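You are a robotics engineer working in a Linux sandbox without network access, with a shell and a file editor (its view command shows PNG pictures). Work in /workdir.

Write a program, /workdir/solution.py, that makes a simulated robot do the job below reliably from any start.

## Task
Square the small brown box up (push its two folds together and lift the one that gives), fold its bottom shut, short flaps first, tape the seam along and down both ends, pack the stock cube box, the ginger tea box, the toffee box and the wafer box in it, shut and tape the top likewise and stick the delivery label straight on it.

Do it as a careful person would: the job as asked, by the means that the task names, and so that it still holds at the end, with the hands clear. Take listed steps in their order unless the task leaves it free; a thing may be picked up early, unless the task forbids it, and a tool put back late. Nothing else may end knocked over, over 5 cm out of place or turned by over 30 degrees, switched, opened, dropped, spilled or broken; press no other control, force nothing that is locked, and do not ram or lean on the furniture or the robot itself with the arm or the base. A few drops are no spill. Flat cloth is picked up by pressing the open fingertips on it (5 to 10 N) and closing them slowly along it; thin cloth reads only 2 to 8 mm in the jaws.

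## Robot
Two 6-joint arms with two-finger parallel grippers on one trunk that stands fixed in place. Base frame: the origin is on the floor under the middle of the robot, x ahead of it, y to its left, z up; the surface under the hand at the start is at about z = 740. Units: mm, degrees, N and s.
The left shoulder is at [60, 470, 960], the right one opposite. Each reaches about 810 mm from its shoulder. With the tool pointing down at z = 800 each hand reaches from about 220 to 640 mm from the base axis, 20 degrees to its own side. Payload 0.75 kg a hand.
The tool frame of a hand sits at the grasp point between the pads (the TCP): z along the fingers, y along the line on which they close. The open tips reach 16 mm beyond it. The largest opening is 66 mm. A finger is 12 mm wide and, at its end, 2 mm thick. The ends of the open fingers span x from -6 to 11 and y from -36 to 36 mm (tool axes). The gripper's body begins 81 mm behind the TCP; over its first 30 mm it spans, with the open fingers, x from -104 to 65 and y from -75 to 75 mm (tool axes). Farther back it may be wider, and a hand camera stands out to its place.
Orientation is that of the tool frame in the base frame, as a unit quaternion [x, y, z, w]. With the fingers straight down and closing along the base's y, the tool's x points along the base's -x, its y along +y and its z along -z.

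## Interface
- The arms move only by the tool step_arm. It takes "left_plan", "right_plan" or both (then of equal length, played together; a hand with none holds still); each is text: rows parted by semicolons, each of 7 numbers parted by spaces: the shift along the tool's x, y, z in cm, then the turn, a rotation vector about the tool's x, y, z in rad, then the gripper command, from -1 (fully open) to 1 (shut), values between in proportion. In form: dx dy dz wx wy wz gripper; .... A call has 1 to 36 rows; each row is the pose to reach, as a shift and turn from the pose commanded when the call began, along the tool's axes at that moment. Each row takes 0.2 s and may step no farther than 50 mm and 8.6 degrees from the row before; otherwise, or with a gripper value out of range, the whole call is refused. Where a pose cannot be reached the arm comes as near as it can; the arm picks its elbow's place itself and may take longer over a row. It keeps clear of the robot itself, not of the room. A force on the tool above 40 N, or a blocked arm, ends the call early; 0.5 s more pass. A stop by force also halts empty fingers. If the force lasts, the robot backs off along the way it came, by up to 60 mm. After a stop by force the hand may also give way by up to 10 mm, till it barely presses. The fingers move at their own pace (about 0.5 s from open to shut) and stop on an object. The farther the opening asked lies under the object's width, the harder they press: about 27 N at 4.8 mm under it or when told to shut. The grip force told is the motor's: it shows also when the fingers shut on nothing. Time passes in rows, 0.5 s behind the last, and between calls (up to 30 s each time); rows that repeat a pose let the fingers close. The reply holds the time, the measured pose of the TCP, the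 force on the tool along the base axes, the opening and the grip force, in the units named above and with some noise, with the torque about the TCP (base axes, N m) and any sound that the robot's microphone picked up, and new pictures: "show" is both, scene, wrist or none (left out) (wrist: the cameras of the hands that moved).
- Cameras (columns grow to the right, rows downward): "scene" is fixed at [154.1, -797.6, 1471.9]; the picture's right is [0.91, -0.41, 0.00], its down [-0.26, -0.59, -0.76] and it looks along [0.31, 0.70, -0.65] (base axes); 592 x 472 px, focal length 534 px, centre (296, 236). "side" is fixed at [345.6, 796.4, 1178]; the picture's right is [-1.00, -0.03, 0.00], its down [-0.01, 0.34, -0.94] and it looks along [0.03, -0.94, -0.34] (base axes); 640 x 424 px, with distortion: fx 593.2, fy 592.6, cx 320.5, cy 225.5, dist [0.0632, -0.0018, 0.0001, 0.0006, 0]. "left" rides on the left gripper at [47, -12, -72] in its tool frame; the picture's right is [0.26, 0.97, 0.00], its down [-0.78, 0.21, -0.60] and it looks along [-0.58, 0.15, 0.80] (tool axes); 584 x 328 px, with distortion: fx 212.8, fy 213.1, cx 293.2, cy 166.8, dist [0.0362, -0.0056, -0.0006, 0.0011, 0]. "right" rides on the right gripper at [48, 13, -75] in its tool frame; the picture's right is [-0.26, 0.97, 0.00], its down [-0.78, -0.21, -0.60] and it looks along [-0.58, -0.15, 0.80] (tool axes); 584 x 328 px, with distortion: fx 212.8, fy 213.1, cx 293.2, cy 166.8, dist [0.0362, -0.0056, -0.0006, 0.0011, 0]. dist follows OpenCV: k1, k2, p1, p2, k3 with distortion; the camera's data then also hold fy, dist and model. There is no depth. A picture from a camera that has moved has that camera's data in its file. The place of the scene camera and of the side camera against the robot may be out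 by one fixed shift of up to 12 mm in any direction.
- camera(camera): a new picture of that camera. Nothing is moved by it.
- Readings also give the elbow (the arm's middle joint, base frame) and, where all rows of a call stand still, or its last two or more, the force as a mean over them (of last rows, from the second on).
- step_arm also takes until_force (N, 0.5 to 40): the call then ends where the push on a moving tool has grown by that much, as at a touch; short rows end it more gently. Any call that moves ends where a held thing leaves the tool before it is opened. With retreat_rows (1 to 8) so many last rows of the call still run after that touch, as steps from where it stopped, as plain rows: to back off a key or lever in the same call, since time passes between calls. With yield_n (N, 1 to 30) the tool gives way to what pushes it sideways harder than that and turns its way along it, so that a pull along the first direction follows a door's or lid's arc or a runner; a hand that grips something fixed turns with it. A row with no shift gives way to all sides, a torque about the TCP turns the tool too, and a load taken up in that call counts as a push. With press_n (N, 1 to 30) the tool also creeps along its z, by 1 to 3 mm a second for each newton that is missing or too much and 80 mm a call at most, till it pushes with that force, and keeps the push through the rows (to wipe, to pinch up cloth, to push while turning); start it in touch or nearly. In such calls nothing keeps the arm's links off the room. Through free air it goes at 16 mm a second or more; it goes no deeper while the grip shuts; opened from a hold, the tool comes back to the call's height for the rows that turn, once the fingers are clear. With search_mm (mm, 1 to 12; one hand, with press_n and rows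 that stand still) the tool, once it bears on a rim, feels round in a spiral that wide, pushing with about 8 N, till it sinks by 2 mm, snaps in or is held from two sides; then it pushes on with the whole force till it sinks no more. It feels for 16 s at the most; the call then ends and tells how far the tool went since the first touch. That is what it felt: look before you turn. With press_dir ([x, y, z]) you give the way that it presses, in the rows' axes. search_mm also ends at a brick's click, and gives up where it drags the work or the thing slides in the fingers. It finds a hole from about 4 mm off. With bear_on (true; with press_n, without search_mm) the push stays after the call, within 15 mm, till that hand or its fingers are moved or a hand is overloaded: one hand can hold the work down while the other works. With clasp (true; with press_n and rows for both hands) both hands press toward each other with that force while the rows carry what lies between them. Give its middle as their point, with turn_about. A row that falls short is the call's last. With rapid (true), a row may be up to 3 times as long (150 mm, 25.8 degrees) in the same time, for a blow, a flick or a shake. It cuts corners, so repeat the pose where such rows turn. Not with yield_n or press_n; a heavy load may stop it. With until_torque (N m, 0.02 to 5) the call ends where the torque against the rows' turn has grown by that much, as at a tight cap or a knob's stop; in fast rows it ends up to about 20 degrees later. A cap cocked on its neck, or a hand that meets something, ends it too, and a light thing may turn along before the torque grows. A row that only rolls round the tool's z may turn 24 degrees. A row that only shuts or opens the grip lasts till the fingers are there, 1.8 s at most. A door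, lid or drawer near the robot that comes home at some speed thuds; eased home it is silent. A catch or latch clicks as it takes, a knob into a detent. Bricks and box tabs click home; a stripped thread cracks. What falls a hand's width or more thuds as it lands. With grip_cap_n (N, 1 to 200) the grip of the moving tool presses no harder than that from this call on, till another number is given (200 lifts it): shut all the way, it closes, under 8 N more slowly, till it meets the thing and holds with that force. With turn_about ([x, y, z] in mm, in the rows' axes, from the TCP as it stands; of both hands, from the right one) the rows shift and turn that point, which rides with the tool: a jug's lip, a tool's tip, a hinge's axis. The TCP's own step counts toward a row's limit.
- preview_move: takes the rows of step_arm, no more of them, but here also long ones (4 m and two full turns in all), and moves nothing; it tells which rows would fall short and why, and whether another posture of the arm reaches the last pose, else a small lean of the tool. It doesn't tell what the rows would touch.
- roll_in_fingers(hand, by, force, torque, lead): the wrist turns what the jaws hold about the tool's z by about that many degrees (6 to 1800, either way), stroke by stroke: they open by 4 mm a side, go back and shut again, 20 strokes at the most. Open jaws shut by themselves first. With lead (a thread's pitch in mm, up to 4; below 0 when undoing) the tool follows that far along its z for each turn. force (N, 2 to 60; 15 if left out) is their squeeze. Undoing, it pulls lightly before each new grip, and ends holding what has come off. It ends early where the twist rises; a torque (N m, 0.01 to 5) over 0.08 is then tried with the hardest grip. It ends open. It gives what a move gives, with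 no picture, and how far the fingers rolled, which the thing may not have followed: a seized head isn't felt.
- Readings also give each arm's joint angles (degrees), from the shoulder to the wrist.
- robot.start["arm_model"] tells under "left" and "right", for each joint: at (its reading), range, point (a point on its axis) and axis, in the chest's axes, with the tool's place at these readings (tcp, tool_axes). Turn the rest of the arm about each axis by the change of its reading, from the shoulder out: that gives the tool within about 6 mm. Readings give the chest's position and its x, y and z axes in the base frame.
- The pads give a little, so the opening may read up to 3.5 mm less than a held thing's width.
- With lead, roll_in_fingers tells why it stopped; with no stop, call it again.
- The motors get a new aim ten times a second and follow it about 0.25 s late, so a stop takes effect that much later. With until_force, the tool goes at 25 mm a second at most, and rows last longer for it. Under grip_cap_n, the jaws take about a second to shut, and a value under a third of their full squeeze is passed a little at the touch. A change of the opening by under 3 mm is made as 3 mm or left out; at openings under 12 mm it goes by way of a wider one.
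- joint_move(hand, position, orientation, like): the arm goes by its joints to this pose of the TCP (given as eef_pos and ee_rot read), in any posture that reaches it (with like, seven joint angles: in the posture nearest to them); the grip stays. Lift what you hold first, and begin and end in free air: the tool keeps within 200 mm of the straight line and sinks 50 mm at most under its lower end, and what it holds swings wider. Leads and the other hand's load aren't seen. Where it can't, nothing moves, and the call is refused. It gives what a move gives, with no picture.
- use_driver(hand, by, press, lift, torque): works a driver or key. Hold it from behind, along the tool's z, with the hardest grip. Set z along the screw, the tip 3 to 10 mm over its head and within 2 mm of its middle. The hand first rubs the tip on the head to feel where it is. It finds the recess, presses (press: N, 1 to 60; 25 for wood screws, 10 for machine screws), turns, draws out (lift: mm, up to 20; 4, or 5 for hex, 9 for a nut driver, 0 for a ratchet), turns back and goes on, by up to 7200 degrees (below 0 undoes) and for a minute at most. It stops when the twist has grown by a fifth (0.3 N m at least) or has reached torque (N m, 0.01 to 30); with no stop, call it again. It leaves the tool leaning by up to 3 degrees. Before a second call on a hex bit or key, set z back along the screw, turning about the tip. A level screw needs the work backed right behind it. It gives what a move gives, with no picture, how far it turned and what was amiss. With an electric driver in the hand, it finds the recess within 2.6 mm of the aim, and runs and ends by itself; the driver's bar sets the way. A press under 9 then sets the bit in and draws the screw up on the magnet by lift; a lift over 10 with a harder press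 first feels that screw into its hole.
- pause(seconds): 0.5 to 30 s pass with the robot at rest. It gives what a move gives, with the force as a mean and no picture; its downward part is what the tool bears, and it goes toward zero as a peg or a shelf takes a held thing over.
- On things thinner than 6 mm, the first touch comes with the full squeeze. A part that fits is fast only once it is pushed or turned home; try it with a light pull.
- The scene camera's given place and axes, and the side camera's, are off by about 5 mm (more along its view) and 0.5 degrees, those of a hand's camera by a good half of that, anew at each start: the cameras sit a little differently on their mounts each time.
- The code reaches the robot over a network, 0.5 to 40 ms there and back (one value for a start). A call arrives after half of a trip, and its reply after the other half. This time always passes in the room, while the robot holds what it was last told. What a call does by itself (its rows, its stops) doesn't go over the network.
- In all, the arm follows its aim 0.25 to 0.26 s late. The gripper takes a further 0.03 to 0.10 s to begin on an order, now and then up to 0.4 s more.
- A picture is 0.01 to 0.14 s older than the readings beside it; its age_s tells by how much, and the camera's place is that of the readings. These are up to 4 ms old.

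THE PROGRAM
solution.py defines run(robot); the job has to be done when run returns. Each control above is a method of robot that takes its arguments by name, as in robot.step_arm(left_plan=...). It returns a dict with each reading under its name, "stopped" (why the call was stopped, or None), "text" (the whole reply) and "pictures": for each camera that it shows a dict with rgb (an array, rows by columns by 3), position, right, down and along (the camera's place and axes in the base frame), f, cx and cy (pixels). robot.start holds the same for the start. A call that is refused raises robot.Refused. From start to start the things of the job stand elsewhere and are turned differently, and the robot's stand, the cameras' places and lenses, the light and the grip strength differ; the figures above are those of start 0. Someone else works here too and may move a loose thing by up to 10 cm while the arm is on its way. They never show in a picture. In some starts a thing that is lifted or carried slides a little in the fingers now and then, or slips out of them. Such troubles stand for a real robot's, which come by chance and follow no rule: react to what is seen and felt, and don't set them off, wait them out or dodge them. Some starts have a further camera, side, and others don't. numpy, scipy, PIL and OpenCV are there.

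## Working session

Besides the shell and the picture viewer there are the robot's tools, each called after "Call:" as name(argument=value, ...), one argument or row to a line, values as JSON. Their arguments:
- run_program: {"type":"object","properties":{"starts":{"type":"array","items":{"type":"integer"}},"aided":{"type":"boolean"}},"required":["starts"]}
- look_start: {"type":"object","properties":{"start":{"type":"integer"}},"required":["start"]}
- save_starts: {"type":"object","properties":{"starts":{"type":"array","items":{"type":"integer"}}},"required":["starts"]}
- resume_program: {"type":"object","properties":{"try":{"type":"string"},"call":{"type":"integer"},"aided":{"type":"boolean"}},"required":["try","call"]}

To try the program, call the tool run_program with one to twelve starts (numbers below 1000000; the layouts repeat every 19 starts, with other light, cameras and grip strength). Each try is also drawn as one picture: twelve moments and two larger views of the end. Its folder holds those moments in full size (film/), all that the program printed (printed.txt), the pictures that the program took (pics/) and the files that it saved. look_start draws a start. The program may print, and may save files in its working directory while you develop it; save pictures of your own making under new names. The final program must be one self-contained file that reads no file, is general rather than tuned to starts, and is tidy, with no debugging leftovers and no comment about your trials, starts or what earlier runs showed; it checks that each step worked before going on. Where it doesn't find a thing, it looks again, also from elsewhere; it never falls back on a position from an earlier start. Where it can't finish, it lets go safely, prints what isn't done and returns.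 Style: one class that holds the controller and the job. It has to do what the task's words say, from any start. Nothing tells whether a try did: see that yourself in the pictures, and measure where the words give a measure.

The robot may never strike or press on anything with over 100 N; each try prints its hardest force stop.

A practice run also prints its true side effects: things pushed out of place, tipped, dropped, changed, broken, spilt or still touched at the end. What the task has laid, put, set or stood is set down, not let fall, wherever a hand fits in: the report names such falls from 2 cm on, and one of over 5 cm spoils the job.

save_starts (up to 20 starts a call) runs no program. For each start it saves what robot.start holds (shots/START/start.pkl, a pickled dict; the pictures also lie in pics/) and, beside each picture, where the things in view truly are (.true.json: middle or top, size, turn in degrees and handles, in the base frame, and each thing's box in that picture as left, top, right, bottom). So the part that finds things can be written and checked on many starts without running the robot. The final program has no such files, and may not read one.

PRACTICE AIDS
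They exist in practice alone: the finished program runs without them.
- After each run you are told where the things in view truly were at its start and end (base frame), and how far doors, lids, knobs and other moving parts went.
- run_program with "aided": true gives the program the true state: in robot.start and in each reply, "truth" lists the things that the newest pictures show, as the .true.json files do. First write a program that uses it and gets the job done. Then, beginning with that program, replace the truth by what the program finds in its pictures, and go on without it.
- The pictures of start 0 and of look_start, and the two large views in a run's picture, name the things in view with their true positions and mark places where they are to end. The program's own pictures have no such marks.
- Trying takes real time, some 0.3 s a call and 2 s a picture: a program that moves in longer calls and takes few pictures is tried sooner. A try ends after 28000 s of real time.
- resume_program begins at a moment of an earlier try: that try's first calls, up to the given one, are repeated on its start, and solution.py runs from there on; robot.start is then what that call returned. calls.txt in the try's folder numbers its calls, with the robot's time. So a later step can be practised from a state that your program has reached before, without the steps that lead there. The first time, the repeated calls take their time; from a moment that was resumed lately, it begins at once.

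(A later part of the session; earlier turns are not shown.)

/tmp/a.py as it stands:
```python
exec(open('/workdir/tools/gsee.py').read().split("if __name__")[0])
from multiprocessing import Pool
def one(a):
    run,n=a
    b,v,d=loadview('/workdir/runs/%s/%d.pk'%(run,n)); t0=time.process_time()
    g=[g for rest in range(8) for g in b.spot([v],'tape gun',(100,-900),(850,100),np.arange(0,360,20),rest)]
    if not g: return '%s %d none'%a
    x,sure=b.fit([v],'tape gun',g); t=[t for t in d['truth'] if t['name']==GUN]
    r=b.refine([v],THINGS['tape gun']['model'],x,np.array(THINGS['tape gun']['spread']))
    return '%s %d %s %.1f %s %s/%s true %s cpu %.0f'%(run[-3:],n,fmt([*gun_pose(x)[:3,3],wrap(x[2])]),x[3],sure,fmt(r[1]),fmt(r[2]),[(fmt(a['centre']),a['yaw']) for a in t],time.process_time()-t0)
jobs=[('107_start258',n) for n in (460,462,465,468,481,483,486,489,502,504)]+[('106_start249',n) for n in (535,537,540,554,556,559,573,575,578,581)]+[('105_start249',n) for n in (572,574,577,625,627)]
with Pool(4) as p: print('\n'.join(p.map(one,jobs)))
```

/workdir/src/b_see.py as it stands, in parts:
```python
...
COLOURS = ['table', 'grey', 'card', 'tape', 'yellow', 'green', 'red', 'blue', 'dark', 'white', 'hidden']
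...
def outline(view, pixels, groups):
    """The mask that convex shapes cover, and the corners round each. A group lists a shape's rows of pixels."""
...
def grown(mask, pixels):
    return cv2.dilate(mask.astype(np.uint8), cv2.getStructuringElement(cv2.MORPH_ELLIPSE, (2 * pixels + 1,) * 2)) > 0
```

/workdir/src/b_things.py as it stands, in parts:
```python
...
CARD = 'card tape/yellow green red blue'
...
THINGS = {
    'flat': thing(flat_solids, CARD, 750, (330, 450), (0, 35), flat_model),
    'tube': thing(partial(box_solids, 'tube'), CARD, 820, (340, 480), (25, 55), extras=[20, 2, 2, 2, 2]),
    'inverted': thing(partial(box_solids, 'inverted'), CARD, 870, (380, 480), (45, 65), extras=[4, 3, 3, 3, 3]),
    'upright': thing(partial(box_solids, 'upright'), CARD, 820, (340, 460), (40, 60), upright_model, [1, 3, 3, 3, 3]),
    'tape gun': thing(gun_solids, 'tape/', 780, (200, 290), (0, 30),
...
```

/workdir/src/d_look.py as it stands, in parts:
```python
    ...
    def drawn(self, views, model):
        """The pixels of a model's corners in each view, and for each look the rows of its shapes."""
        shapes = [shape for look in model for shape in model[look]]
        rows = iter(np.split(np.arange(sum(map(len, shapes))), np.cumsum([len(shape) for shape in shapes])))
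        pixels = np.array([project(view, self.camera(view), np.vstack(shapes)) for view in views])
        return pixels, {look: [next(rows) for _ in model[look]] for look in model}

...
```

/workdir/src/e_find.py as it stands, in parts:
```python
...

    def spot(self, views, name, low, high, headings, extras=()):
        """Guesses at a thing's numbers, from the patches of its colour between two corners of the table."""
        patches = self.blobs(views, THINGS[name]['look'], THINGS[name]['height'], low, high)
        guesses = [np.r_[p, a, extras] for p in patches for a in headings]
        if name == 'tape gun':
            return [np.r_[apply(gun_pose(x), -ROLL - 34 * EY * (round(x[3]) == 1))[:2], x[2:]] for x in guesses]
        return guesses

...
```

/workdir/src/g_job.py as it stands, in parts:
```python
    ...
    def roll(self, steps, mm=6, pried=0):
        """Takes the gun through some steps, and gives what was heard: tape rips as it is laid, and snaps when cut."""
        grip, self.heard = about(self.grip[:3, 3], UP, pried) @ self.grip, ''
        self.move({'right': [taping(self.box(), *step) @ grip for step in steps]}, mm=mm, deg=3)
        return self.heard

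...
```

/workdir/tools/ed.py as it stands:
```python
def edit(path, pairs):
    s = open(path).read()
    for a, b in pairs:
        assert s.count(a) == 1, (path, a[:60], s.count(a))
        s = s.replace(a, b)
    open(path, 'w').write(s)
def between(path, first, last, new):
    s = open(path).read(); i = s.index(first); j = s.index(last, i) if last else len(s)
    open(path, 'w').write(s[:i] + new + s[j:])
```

```bash
cd /workdir && python3 - <<'E'
exec(open('/workdir/tools/ed.py').read())
edit('/workdir/src/e_find.py',[
('''    def spot(self, views, name, low, high, headings, extras=()):
        """Guesses at a thing's numbers, from the patches of its colour between two corners of the table."""
''','''    def discount_tape(self, views):
        """Takes the tape on the box for card in some views, lest it pass for the gun's roll."""
        pixels, groups = self.drawn(views, THINGS[self.stance]['model'](self.known[self.stance]))
        for view, seen in zip(views, pixels):
            on_box = grown(outline(view, seen, groups[CARD])[0], 4) & (view['colours'] == COLOURS.index('tape'))
            view['colours'][on_box] = COLOURS.index('card')

    def spot(self, views, name, low, high, headings, extras=()):
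        """Guesses at a thing's numbers, from the patches of its colour between two corners of the table."""
        if 'tape gun' in self.dropped:
            self.discount_tape(views)
'''),
])
E
sed -i "s/t0=time.process_time()$/t0=time.process_time(); b.known,b.stance,b.dropped=d['known'],d['stance'],{'tape gun':1}/" /tmp/a.py; python3 /tmp/a.py | cut -c1-70
```

```text
258 460 [468 -342 816 77] 5.9 True [64]/[78] true [('[466 -339 817]', 
258 462 [467 -343 816 77] 5.9 True [61]/[81] true [('[466 -339 817]', 
258 465 [471 -326 799 75] 4.0 False [32]/[80] true [('[466 -339 817]',
258 468 [468 -340 816 75] 5.9 True [46]/[74] true [('[466 -339 817]', 
258 481 [468 -343 815 79] 5.8 True [52]/[63] true [('[466 -339 817]', 
258 483 [471 -338 799 80] 4.0 True [39]/[73] true [('[466 -339 817]', 
258 486 [469 -341 814 79] 5.7 True [60]/[75] true [('[466 -339 817]', 
258 489 [473 -329 799 78] 4.0 False [31]/[104] true [('[466 -339 817]'
258 502 [467 -345 817 76] 6.0 True [81]/[97] true [('[466 -339 817]', 
258 504 [470 -373 799 86] 4.1 False [26]/[66] true [('[466 -339 817]',
249 535 [480 -167 789 29] 3.0 False [20]/[63] true [('[483 -170 814]',
249 537 [518 -147 789 32] 3.0 False [23]/[67] true [('[483 -170 814]',
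249 540 [496 -59 767 52] 1.0 False [7]/[61] true [('[483 -170 814]', 3
249 554 [510 -152 789 37] 3.0 False [20]/[49] true [('[483 -170 814]',
249 556 [505 -159 789 44] 3.0 False [22]/[54] true [('[483 -170 814]',
249 559 [398 -121 767 45] 1.0 False [9]/[67] true [('[483 -170 814]', 
249 573 [512 -147 789 29] 3.0 False [20]/[59] true [('[483 -170 814]',
249 575 [484 -166 814 33] 5.7 True [55]/[88] true [('[483 -170 814]', 
249 578 [483 -168 815 33] 5.8 True [45]/[80] true [('[483 -170 814]', 
249 581 [404 -162 786 19] 2.0 False [14]/[43] true [('[483 -170 814]',
249 572 [502 -164 789 57] 3.0 False [26]/[57] true [('[483 -184 812]',
249 574 [505 -162 789 53] 3.0 False [25]/[70] true [('[483 -184 812]',
249 577 [485 -182 814 51] 5.8 True [55]/[87] true [('[483 -184 812]', 
249 625 [436 -242 808 50] 4.9 False [18]/[44] true [('[445 -231 789]',
249 627 [449 -226 790 51] 3.1 True [60]/[76] true [('[445 -231 789]', 
```

```bash
cd /workdir && ls && ls bak | tail -20 && cmp solution.py bak/final100.py && echo same && wc -l src/*.py
```

```text
bak
dev
exp
lg
lt
mk.sh
mk2.sh
pics
runs
shots
solution.py
sq
src
src_old
start0
tools
trs
view
final092.py
final100.py
src085
src091
src092
src100
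src102
src107
same
   212 src/a_geom.py
    43 src/b_box.py
   102 src/b_see.py
   133 src/b_things.py
   240 src/b_ways.py
   395 src/c_ctrl.py
   123 src/d_look.py
   176 src/e_find.py
   176 src/f_carry.py
   795 src/g_job.py
     4 src/z_run.py
  2399 total
```

```bash
cd /workdir && diff -r bak/src107 src; cat /tmp/a.py; cat exp/k1.py; cat exp/j2.py; cat mk.sh mk2.sh lg
```

```text
diff -r bak/src107/b_things.py src/b_things.py
45,47c45,51
<     """The frame of the tape gun: x from its handle to its roller, z along its roll's axis. x[3] tells how it rests."""
<     over, tipped, height = ((0, 0, 29), (180, 0, 27), (90, 6, 46), (-90, -21, 49))[round(x[3])]
<     return lying(x, TABLE + height) @ pose(R=rot(EX, over) @ rot(UP, tipped))
---
>     """The frame of the tape gun: x from its handle to its roller, z along its roll's axis.
> 
>     x[3] tells how it rests: on its plate (0), its other side (1), its sole (2) or its roll (3, more as it rocks).
>     """
>     over, tipped, height = ((0, 0, 29), (180, 0, 27), (90, 6, 46), (-90, -21, 49))[min(round(x[3]), 3)]
>     rocked = about(ROLL, UP, 15 * max(x[3] - 3, 0))
>     return lying(x, TABLE + height) @ pose(R=rot(EX, over) @ rot(UP, tipped)) @ rocked
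121c125
<                       lambda x: gun_model(gun_pose(x), round(x[3]) == 1), [.01], 4),
---
>                       lambda x: gun_model(gun_pose(x), round(x[3]) == 1), [.2], 8),
diff -r bak/src107/e_find.py src/e_find.py
20a21,27
>     def discount_tape(self, views):
>         """Takes the tape on the box for card in some views, lest it pass for the gun's roll."""
>         pixels, groups = self.drawn(views, THINGS[self.stance]['model'](self.known[self.stance]))
>         for view, seen in zip(views, pixels):
>             on_box = grown(outline(view, seen, groups[CARD])[0], 4) & (view['colours'] == COLOURS.index('tape'))
>             view['colours'][on_box] = COLOURS.index('card')
> 
22a30,31
>         if 'tape gun' in self.dropped:
>             self.discount_tape(views)
diff -r bak/src107/g_job.py src/g_job.py
469c469
<             away = wrap(self.gun_home - x, np.array([9999, 9999, 360, 9]))
---
>             away = wrap(self.gun_home - x, np.array([9999, 9999, 360, 99]))
505c505,506
<             across = gun_pose(x)[:3, 2]
---
>             across = max((side * gun_pose(x)[:3, 2] for side in (1, -1)),
>                          key=lambda across: min(self.gun_room(x, np.r_[-110 * across, 0]), 0))
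exec(open('/workdir/tools/gsee.py').read().split("if __name__")[0])
from multiprocessing import Pool
def one(a):
    run,n=a
    b,v,d=loadview('/workdir/runs/%s/%d.pk'%(run,n)); t0=time.process_time(); b.known,b.stance,b.dropped=d['known'],d['stance'],{'tape gun':1}
    g=[g for rest in range(8) for g in b.spot([v],'tape gun',(100,-900),(850,100),np.arange(0,360,20),rest)]
    if not g: return '%s %d none'%a
    x,sure=b.fit([v],'tape gun',g); t=[t for t in d['truth'] if t['name']==GUN]
    r=b.refine([v],THINGS['tape gun']['model'],x,np.array(THINGS['tape gun']['spread']))
    return '%s %d %s %.1f %s %s/%s true %s cpu %.0f'%(run[-3:],n,fmt([*gun_pose(x)[:3,3],wrap(x[2])]),x[3],sure,fmt(r[1]),fmt(r[2]),[(fmt(a['centre']),a['yaw']) for a in t],time.process_time()-t0)
jobs=[('107_start258',n) for n in (460,462,465,468,481,483,486,489,502,504)]+[('106_start249',n) for n in (535,537,540,554,556,559,573,575,578,581)]+[('105_start249',n) for n in (572,574,577,625,627)]
with Pool(4) as p: print('\n'.join(p.map(one,jobs)))
def run(robot):
    b = Dev(robot, resume=('102_start249', 'T500'))
    b.work()
def run(robot):
    Dev(robot).work()
#!/bin/bash
cat "$@" > /workdir/solution.py && python3 -m py_compile /workdir/solution.py && rm -rf /workdir/__pycache__
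#!/bin/bash
cd /workdir; ./mk.sh src/[a-y]_*.py dev/dev.py "$@"
#!/bin/bash
# lg run from to [regex to drop]
awk -v a=$2 -v b=$3 '{n=($1=="fit"||$1==">"||$1=="TROUBLE")?$2:($1!~/^[0-9]+$/)?m:$1; m=n; if(n+0>=a&&n+0<=b)print}' /workdir/runs/$1/log.txt | grep -Ev "${4:-travel.*\| *$}" | sed -E 's/ t=[0-9]+//; s/\/move//; s/^([0-9]+ |fit [0-9]+ )([a-z_]+\/)*([a-z_]+\/[a-z_]+:)/\1\3/; s/ w66.0| w65.9| w66.1| w0.0| w0.1//g; s/ \| *$//; s/ \|//g; s/-0([] ])/0\1/g; s/; the commanded.*//; s/a move ended early: //'
```

```bash
cd /workdir && cat src/a_geom.py src/b_box.py src/b_see.py src/b_things.py
```

```text
"""Squares a flat carton, tapes its bottom, packs four small boxes, tapes its top and labels it.

Lengths are in mm, angles in degrees (joint angles in radians), poses are 4 x 4 matrices.
"""
import itertools
import math
import re
from functools import partial

import cv2
import numpy as np
from scipy.ndimage import map_coordinates
from scipy.optimize import minimize
from scipy.spatial.transform import Rotation

EX, EY, UP = np.eye(3)
TABLE, STAND = 740.0, 175.0


# ------------------------------------------------------------------ geometry

def unit(v):
    return np.asarray(v, float) / np.linalg.norm(v, axis=-1, keepdims=True)


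def sin(deg):
    return np.sin(np.radians(deg))


def cos(deg):
    return np.cos(np.radians(deg))


def heading(v):
    return math.degrees(math.atan2(v[1], v[0]))


def wrap(deg, period=360):
    return (deg + period / 2) % period - period / 2


def rot(axis, deg):
    return cv2.Rodrigues(unit(axis) * math.radians(deg))[0]


def rotvec(R):
    return Rotation.from_matrix(R).as_rotvec()


def pose(p=(0, 0, 0), R=np.eye(3)):
    T = np.eye(4)
    T[:3, :3], T[:3, 3] = R, p
    return T


def inv(T):
    return pose(-T[:3, :3].T @ T[:3, 3], T[:3, :3].T)


def apply(T, points):
    return np.asarray(points, float) @ T[:3, :3].T + T[:3, 3]


def axes(z, x=None, y=None):
    """The rotation with this z axis whose x (or y) axis lies nearest to the one given."""
    z = unit(z)
    y = unit(np.cross(z, np.cross(y, z) if x is None else x))
    return np.column_stack([np.cross(y, z), y, z])


def shifted(T, d):
    return pose(T[:3, 3] + d, T[:3, :3])


def back(T, mm):
    return shifted(T, -mm * T[:3, 2])


def about(point, axis, deg):
    return pose(point, rot(axis, deg)) @ pose(-np.asarray(point, float))


def between(A, B, share):
    turn = cv2.Rodrigues(share * rotvec(A[:3, :3].T @ B[:3, :3]))[0]
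    return pose(A[:3, 3] + share * (B[:3, 3] - A[:3, 3]), A[:3, :3] @ turn)


def apart(A, B):
    """Distance and angle between two poses."""
    c = (np.sum(A[:3, :3] * B[:3, :3]) - 1) / 2
    return np.linalg.norm(A[:3, 3] - B[:3, 3]), math.degrees(math.acos(max(-1, min(1, c))))


def lean(toward, deg):
    """Straight down, then leant so as to point toward a level direction."""
    return unit(toward) * sin(deg) - UP * cos(deg)


def tip(point, R, y=0):
    """The tool pose that has the end of its fingers, or of the one that stands at y, at this point."""
    return pose(point, R) @ pose([-2.5, -y, -16])


def lying(x, z=TABLE):
    """The pose for x, y and a heading."""
    return pose([x[0], x[1], z], rot(UP, x[2]))


def block(T, low, high):
    """A solid block, as its middle pose and half sizes."""
    return T @ pose(np.add(low, high) / 2), np.abs(np.subtract(high, low)) / 2


def corners(solid):
    return apply(solid[0], np.array(list(itertools.product((-1, 1), repeat=3))) * solid[1])


def block_distance(points, solid):
    d = np.abs(apply(inv(solid[0]), points)) - solid[1]
    return np.linalg.norm(np.maximum(d, 0), axis=-1) + np.minimum(d.max(-1), 0)


def gap(solid, others):
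    """The least distance from a block to some others."""
    grid = np.array(list(itertools.product(np.linspace(-1, 1, 9), np.linspace(-1, 1, 7), (-1, 0, 1))))
    return min((block_distance(apply(solid[0], grid * solid[1]), other).min() for other in others), default=999)


# ------------------------------------------------------------------ the arms

SIDE = {'left': 1, 'right': -1}
OTHER = {'left': 'right', 'right': 'left'}
JOINT_LOW = np.radians([-172, -100, 6, -172, -102, -175])
JOINT_HIGH = np.radians([172, 67, 172, 172, 122, 175])
JOINT_AXIS = (2, 1, 1, 0, 1, 0)
JOINT_SIGN = {h: np.array([-s, 1, 1, -s, 1, -s]) for h, s in SIDE.items()}
SHOULDER = {h: np.array([60, 470 * s, 960.0]) for h, s in SIDE.items()}
LINKS = np.array([[0, 0, 0], [59.55, 0, 300], [200, 0, 0], [100, 0, 0], [199.74, 0, 0], [0, 0, 0]])
FLANGE = np.array([[0, 0, 1.0], [0, 1, 0], [-1, 0, 0]])
DOWN = axes(-UP, y=EY)
OPEN = 66.0
STRENGTH = 12.7     # N m: with more weight on it, a shoulder cannot lift the arm
FINGER = np.array([(1 + x * half, y, z) for half, thick, z in ((5, 2, 16), (17, 26, -38), (20, 46, -66))
                   for x in (1, -1) for y in (0, thick)], float)
MOUNT = {'left': pose([46.8, -13.8, -75.4], axes([-.577, .154, .802], x=[.259, .966, 0])),
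         'right': pose([49.6, 12.9, -75.4], axes([-.577, -.154, .802], x=[-.259, .966, 0]))}


def chain(hand, q):
    """For joint angles (..., 6): a point on and the direction of each axis, and the tool's rotation."""
    q = np.asarray(q) * JOINT_SIGN[hand] - [0, 0, math.pi / 2, 0, 0, 0]
    R = np.broadcast_to(np.eye(3), q.shape[:-1] + (3, 3)).copy()
    p = np.broadcast_to(SHOULDER[hand], q.shape[:-1] + (3,))
    points, directions = [], []
    for j, axis in enumerate(JOINT_AXIS):
        points.append(p)
        directions.append(R[..., axis] * JOINT_SIGN[hand][j])
        a, b, c, s = (axis + 1) % 3, (axis + 2) % 3, np.cos(q[..., j, None]), np.sin(q[..., j, None])
        R[..., a], R[..., b] = c * R[..., a] + s * R[..., b], c * R[..., b] - s * R[..., a]
        p = p + R @ LINKS[j]
    return np.stack(points, -2), np.stack(directions, -2), R @ FLANGE


def forward(hand, q):
    points, _, R = chain(hand, q)
    return pose(points[5], R)


def inverse(hand, T):
    """Both elbow-up postures that put the tool at T, joint ends disregarded."""
    R = T[:3, :3] @ FLANGE.T
    wrist = T[:3, 3] - LINKS[4, 0] * R[:, 0] - SHOULDER[hand]
    upper, fore, span = np.linalg.norm(LINKS[1]), 300.0, np.linalg.norm(wrist)
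    if not 20 < span < upper + fore - 1e-6:
        return []
    crank = math.atan2(LINKS[1, 0], LINKS[1, 2])
    q0 = math.atan2(wrist[1], wrist[0])
    q1 = math.acos(wrist[2] / span) - crank - math.acos((upper ** 2 + span ** 2 - fore ** 2) / (2 * upper * span))
    q2 = math.pi + crank - math.acos((upper ** 2 + fore ** 2 - span ** 2) / (2 * upper * fore))
    M = (rot(UP, math.degrees(q0)) @ rot(EY, math.degrees(q1 + q2) - 90)).T @ R
    return [JOINT_SIGN[hand] * [q0, q1, q2, math.atan2(s * M[1, 0], -s * M[2, 0]),
                                s * math.acos(max(-1, min(1, M[0, 0]))), math.atan2(s * M[0, 1], s * M[0, 2])]
            for s in (1, -1)]


def burden(hand, q, load):
    """The torques (N m) on the joints from the arm's weight and from a load (its place in the tool frame, and N)."""
    points, directions, R = chain(hand, q)
    elbow, wrist, tcp = (points[..., j, :] for j in (2, 4, 5))
    weights = (2, elbow, 10), (3, wrist, 5), (6, tcp + R @ [-17, 0, -100], 8.4), (6, tcp + R @ load[:3], load[3])
    return sum(weight / 1000 * (np.arange(6) < joints) * (directions * np.cross(UP, at[..., None, :] - points)).sum(-1)
               for joints, at, weight in weights)


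def lag(hand, q, way, load):
    """How far the soft joints rest from their aim: sag under weight, and friction against their last way."""
    torque = burden(hand, q, load)
    sag = torque * [0, .15, .09, .45, .3, 0] + [0, .3, 0, 0, 0, 0]
    rub = np.array([.15, .52 + .055 * torque[1], .38, .13, .17, .13])
    return np.radians(sag - way * rub)


def hand_balls(hand, opening):
    """Balls (x, y, z, radius in the tool frame) that cover the fingers, the gripper and its cameras."""
    finger = [(0, 2, 12, 4), (0, 4, 0, 8), (-7, 7, -15, 9), (7, 7, -15, 9), (-13, 11, -33, 12), (13, 11, -33, 12),
              (-12, 14, -55, 15), (12, 14, -55, 15), (0, 16, -72, 20)]
    balls = [(x, s * (opening / 2 + y), z, r) for x, y, z, r in finger for s in (1, -1)]
    balls += [(x, y, -92, 19) for x in (-12, 12) for y in (-58, -30, 0, 30, 58)]
    balls += [(53, -13 * SIDE[hand], -72, 14), (50, -13 * SIDE[hand], -90, 14), (-85, 0, -120, 30),
              (-45, 0, -115, 22), (0, 0, -125, 33), (0, 0, -160, 30), (0, 0, -200, 35)]
    return np.array(balls, float)


# ------------------------------------------------------------------ the box

FAR, LEFT, NEAR, RIGHT = range(4)
BOX_HEIGHT = {'inverted': 866.3, 'upright': 792.5}
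TOP = 53.5
LABEL_PLACE = pose([0, 28, TOP])     # on the front flap, as the leaflet shows, and clear of its edge
SQUARING, BENCH, FILLING = np.array([[385., -230, -85], [355, -130, -31], [370, -235, 0]])
CREEP = np.array([0, -10, -5])      # how the light, empty box shifts while its short flaps pull it square


def hinge(side, angle=0.0, skew=0.0):
    """An upper flap in the frame of the standing box: x inward, y along its crease, z along the flap."""
    x, y, z = rot(UP, 90 * side) @ ([76.75, 0, 51] if side % 2 else [111.75, 0, 47])
    turn = 180 + 90 * side - (0 if side % 2 else skew)
    return pose([x + y * sin(skew), y * cos(skew), z], rot(UP, turn) @ rot(EY, angle))


def box_pose(stance, x):
    """The frame of the squared box: in its middle, x along the seam, z through the end that is worked on."""
    if stance == 'tube':
        return lying(x, TABLE + 1.75 + 76.75 * cos(x[3])) @ pose(R=axes(-EX, y=-UP))
    return lying(x, BOX_HEIGHT[stance])


def box_solids(stance, x):
    """Walls and flaps of the squared box. x: its place and heading, its skew, and how far its flaps are folded."""
    B, solids = box_pose(stance, x), []
    for side in range(4):
        half = 110 if side % 2 else 74
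        wall = B @ hinge(side, 0, x[3])
        below = (51 if side % 2 else 47) * 2 + (3 if stance == 'upright' else 76)
        solids.append(block(wall, [-1.75, -half - 1, -below], [1.75, half + 1, 0]))
        solids.append(block(wall @ pose(R=rot(EY, x[4 + side])), [-1.75, -half, 0], [1.75, half, 76]))
    return solids


def with_flaps(x, angles):
    return np.r_[x[:4], [angles.get(flap, x[4 + flap]) for flap in range(4)]]


def footprint(x, margin=0):
    return block(lying(x), [-114 - margin, -79 - margin, 0], [114 + margin, 79 + margin, 60])

# ------------------------------------------------------------------ pictures

# Colours as log(R / G) and log(B / G). Dark and white are greys, told apart by their brightness.
COLOURS = ['table', 'grey', 'card', 'tape', 'yellow', 'green', 'red', 'blue', 'dark', 'white', 'hidden']
SWATCHES = np.array([(0, -.15, .08), (1, 0, -.04), (1, .02, -.12), (2, .18, -.32), (2, .26, -.45), (3, .38, -.8),
                     (3, .38, -.6), (4, .17, -1), (4, .1, -.62), (5, -.45, -.6), (5, -.25, -.32), (6, .9, -.2),
                     (6, .45, -.1), (7, -.38, .38)], np.float32)


def chroma(rgb, blur=.8):
    logs = np.log(cv2.GaussianBlur(rgb, (0, 0), blur) + 12)
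    return logs[..., ::2] - logs[..., 1:2]


def colour_cast(rgb):
    """A camera's cast, told by the card in one of its pictures."""
    away = chroma(rgb).reshape(-1, 2) - SWATCHES[3, 1:]
    return .7 * np.median(np.vstack([away[np.linalg.norm(away, axis=1) < .14], np.zeros((300, 2), np.float32)]), 0)


def classify(rgb, cast, dazzled):
    """The colour of each pixel, as its place in COLOURS. To a dazzled camera, card and table are nearly white."""
    hues = chroma(rgb) - cast
    distances = ((hues[:, :, None] - SWATCHES[:, 1:]) ** 2).sum(-1)
    colours = SWATCHES[distances.argmin(-1), 0].astype(np.uint8)
    light = cv2.GaussianBlur(rgb[..., 1], (0, 0), .8)
    table = np.median(np.append(light[(colours == 0) & (light > 70)], [130] * 500))
    colours[(colours < 2) & (light < .5 * table)] = COLOURS.index('dark')
    neutral = np.abs(hues - SWATCHES[1, 1:]).sum(-1) < .18
    colours[(colours < 2) & neutral & (light > min(1.3 * table, 220))] = COLOURS.index('white')
    if dazzled:
        pale = np.isin(colours, [COLOURS.index('grey'), COLOURS.index('white')]) & (light > 205)
        colours[pale] = np.where(hues[pale] @ [1, -1] > .08, COLOURS.index('card'), COLOURS.index('table'))
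    return colours


def evidence(view, look):
    """For each pixel 1, 0 or -1: it has a colour named in look before the slash, after it, or another."""
    if look not in view:
        own, doubtful = (np.isin(view['colours'], [COLOURS.index(name) for name in names.split()])
                         for names in (look + ' hidden').split('/'))
        size = 11 if look.startswith('white') else 5
        own = cv2.morphologyEx(own.astype(np.uint8), cv2.MORPH_CLOSE, np.ones((size, size)))
        if look != CARD:
            cv2.fillPoly(own, cv2.findContours(own, cv2.RETR_EXTERNAL, cv2.CHAIN_APPROX_SIMPLE)[0], 1)
        view[look] = np.where(own, 1, doubtful - 1).astype(np.float32)
    return view[look]


def project(view, camera, points):
    seen = (points - camera[:3, 3]) @ camera[:3, :3]
    return seen[:, :2] / np.maximum(seen[:, 2:], 15) * view['focus'] + view['centre']


def rays(view, pixels):
    """Directions of pixels in the camera's frame."""
    return unit(np.concatenate([(pixels - view['centre']) / view['focus'], np.ones_like(pixels[..., :1])], -1))


def outline(view, pixels, groups):
    """The mask that convex shapes cover, and the corners round each. A group lists a shape's rows of pixels."""
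    mask = np.zeros(view['colours'].shape, np.uint8)
    hulls = [group[cv2.convexHull(pixels[group].astype(np.float32), returnPoints=False)[:, 0]] for group in groups]
    for hull in hulls:
        cv2.fillConvexPoly(mask, np.rint(pixels[hull] * 8).astype(np.int32), 1, shift=3)
    return mask, hulls


def edges(view, look, pixels, groups, width):
    """Seeks the picture's edges across a model's outline.

    Gives A and b such that A @ pixels.ravel() - b are the distances to them, and the number of places sought.
    """
    mask, hulls = outline(view, pixels, groups)
    first, second = np.concatenate(hulls), np.concatenate([np.roll(hull, -1) for hull in hulls])
    counts = (np.linalg.norm(pixels[second] - pixels[first], axis=1) / 5).astype(int)
    share = np.concatenate([(np.arange(n) + .75) / (n + .5) for n in counts])[:, None]
    first, second = np.repeat(first, counts), np.repeat(second, counts)
    points = pixels[first] * (1 - share) + pixels[second] * share
    normals = unit(pixels[second] - pixels[first]) @ [[0, -1], [1, 0]]

    def across(image, steps, order=0):
        return map_coordinates(image, (points[:, None] + steps[..., None] * normals[:, None]).T[::-1], order=order).T

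    steps = np.arange(-width - 4., width + 5)
    profile = across(evidence(view, look), steps)
    sought = ~across(mask, np.array([2., 4.])).any(1) & (np.abs(profile[:, width + 2:width + 7]).min(1) > 0)
    step = np.lib.stride_tricks.sliding_window_view(profile, 8, 1) @ [1, 1, 1, 1, -1, -1, -1, -1]
    worth = np.where(step >= 6, np.cumsum(profile, 1)[:, 3:-4] - .5 * np.abs(steps[3:-4]), -999)
    found = steps[3:-4][worth.argmax(1)] + .5
    shades = np.stack([across(layer, found[:, None] + np.arange(-4., 5), 1) for layer in view['layers']], -1)
    slope = np.maximum((np.diff(shades, axis=1) * (shades[:, -2:-1] - shades[:, 1:2])).sum(-1), 1e-3) ** 3
    found += slope @ np.arange(-3.5, 4) / slope.sum(1)
    good = ~across(mask, np.array([2., 4.])).any(1) & (step.max(1, initial=0) >= 6)
    A = np.zeros((len(points), *pixels.shape))
    A[np.arange(len(A)), first], A[np.arange(len(A)), second] = normals * (1 - share), normals * share
    return A[good].reshape(-1, pixels.size), ((points * normals).sum(1) + found)[good], (sought | good).sum()


def grown(mask, pixels):
    return cv2.dilate(mask.astype(np.uint8), cv2.getStructuringElement(cv2.MORPH_ELLIPSE, (2 * pixels + 1,) * 2)) > 0

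# ------------------------------------------------------------------ the things
# A thing is known by a vector x that begins with its place on the table and its heading.
# Its model is a dict from looks (see evidence) to convex shapes, each given by its corners.

CARD = 'card tape/yellow green red blue'
GOODS = {'stock cube box': ('yellow', (75, 48, 30)), 'ginger tea box': ('green', (80, 52, 40)),
         'toffee box': ('red', (78, 50, 32)), 'wafer box': ('blue', (80, 54, 38))}
GOODS_LOAD = np.array([0, 0, 0, .8])
FACES = ([0, 1, 2], [0, 2, 1], [1, 2, 0])
FEEDER_HEIGHT = 815.3
AT_HAND = np.array([410, -500, 10, 0.])
ROLL, ROLLER = np.array([36, 10, 0.]), np.array([141, -49, 0.])


def flat_model(x):
    """The flat carton about its middle: x from its left fold to its right one, y toward its top flaps."""
    sheets = [(-184, 7, -35, 12, 124), (-33, 12.5, 183, 12.5, 128), (-184, 1, 34, 1, 128), (36, 1, 184, 4, 124)]
    shapes = [apply(lying(x), [(u, s * half, z) for u, z in ((left, low), (right, high)) for s in (1, -1)])
              for left, low, right, high, half in sheets]
    return {CARD: shapes + [corners(block(lying(x), [-183, -123, 4], [183, 123, 7]))]}


def flat_solids(x):
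    return [block(lying(x), [-185, -128, 0], [185, 128, 13])]


def upright_model(x):
    """The upright box with its floor."""
    return {CARD: [corners(solid) for solid in (*box_solids('upright', x), footprint(x, -4))]}


def goods_solids(name, x):
    """One of the goods; x[3] tells on which face it lies."""
    half = np.array(GOODS[name][1])[FACES[round(x[3])]] / 2
    return [(lying(x, TABLE + half[2]), half)]


def goods_look(name):
    others = [colour for colour, _ in GOODS.values() if colour != GOODS[name][0]]
    return GOODS[name][0] + '/white ' + ' '.join(others)


def gun_pose(x):
    """The frame of the tape gun: x from its handle to its roller, z along its roll's axis.

    x[3] tells how it rests: on its plate (0), its other side (1), its sole (2) or its roll (3, more as it rocks).
    """
    over, tipped, height = ((0, 0, 29), (180, 0, 27), (90, 6, 46), (-90, -21, 49))[min(round(x[3]), 3)]
    rocked = about(ROLL, UP, 15 * max(x[3] - 3, 0))
    return lying(x, TABLE + height) @ pose(R=rot(EX, over) @ rot(UP, tipped)) @ rocked


def gun_arc(radius, z, angles=range(0, 360, 15)):
    return [ROLL + (radius * cos(a), radius * sin(a), z) for a in angles]


def gun_model(G, flipped=False):
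    """Roll, core and handle, as far as the plate leaves them in sight."""
    edge, face = (22.2, -24) if flipped else (-99, 25)
    handle = [(x, -18 + s * y, t * z) for x in (-152.5, -23) for y, z in ((11, 11), (7, 16))
              for s in (1, -1) for t in (1, -1)]
    roll, core = (np.maximum(arc, [-99, edge, -99])
                  for arc in (gun_arc(54.3, -24) + gun_arc(54.3, 24), gun_arc(37.5, face)))
    return {'tape red/card white': [apply(G, roll)], 'red/white': [apply(G, core), apply(G, handle)]}


# The edges of roll, core, plate and neck that show to the camera of a hand that holds the gun.
GUN_EDGES = np.vstack([gun_arc(54.3, 24, range(110, 260, 3)), gun_arc(37.9, 24, range(110, 260, 3)),
                       gun_arc(54.3, -24, range(182, 226, 2)), np.linspace([-30, -35.8, -25.6], [8, -35.8, -25.6], 16),
                       np.linspace([-38, 22.2, -25.6], [-24, 22.2, -25.6], 8),
                       np.linspace([-23.3, -28, -25.6], [-23.3, -8, -25.6], 16)])


def gun_load(grip):
    """Balls that cover the gun, and where its weight acts, in the frame of a tool that holds it."""
    balls = np.array([(35, 11, 0, 58), (95, -25, 0, 36), (135, -42, 0, 32), (-70, -18, 0, 22), (-105, -18, 0, 22),
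                      (-138, -18, 0, 22)], float)
    return np.column_stack([apply(inv(grip), balls[:, :3]), balls[:, 3]]), np.r_[inv(grip)[:3, 3], 4.5]


def gun_solids(x):
    G = gun_pose(x)
    roll = [block(G @ pose(ROLL, rot(UP, a)), [-50, -27, -29], [50, 27, 29]) for a in (0, 60, 120)]
    return roll + [block(G, [-154, -30, -29], [-20, -6, 16]), block(G, [80, -62, -29], [154, 10, 27])]


def label_model(x):
    """The label on the box; x[3] tells how far its pinched end is bent up."""
    L, ends = lying(x, BOX_HEIGHT['upright'] + TOP + 1), ((57, 0), (x[3] / 6 - 57, x[3]))
    return {'white grey/': [apply(L, [(u, y, z) for u, z in (end, (-16, 0)) for y in (-38, 38)]) for end in ends]}


def feeder_solids(x):
    """The feeder, and the label on it."""
    L = lying(x, FEEDER_HEIGHT)
    return [block(L, [-33, -60, -75], [85, 60, -1]), block(L, [-57, -38, 0], [57, 38, 0])]


def feeder_model(x):
    feeder, label = map(corners, feeder_solids(x))
    return {'white/': [label], 'dark/white grey': [feeder]}


def leaflet_solids(x, depth=150):
    return [block(lying(x) @ pose(R=rot(EY, 25)), [0, -212, 0], [depth, 212, 300])]


def thing(solids, look, height, distance, slant, model=None, extras=(), rests=0):
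    """How to see a thing: at what height to aim, from how far and how slanted.

    extras tells how far its numbers after the third may be off, and rests in how many ways it can lie.
    """
    return dict(solids=solids, look=look, height=height, distance=distance, slant=slant,
                spread=[40, 40, 20, *extras], rests=rests,
                model=model or (lambda x: {look: [corners(solid) for solid in solids(x)]}))


THINGS = {
    'flat': thing(flat_solids, CARD, 750, (330, 450), (0, 35), flat_model),
    'tube': thing(partial(box_solids, 'tube'), CARD, 820, (340, 480), (25, 55), extras=[20, 2, 2, 2, 2]),
    'inverted': thing(partial(box_solids, 'inverted'), CARD, 870, (380, 480), (45, 65), extras=[4, 3, 3, 3, 3]),
    'upright': thing(partial(box_solids, 'upright'), CARD, 820, (340, 460), (40, 60), upright_model, [1, 3, 3, 3, 3]),
    'tape gun': thing(gun_solids, 'tape/', 780, (200, 290), (0, 30),
                      lambda x: gun_model(gun_pose(x), round(x[3]) == 1), [.2], 8),
    'feeder': thing(feeder_solids, 'white/', FEEDER_HEIGHT, (180, 280), (0, 40),
                    lambda x: {'white/': [corners(feeder_solids(x)[1])]}),
    'label': thing(lambda x: [], 'white grey/', 846, (190, 290), (0, 45), label_model, [10]),
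    'leaflet': thing(leaflet_solids, 'white/', 800, (400, 500), (20, 60),
                     lambda x: {'white/card tape grey': [corners(leaflet_solids(x, 0)[0])]}),
    **{name: thing(partial(goods_solids, name), goods_look(name), 765, (190, 290), (0, 30), None, [.01], 3)
       for name in GOODS}}
STANCES = ('flat', 'tube', 'inverted', 'upright')
```

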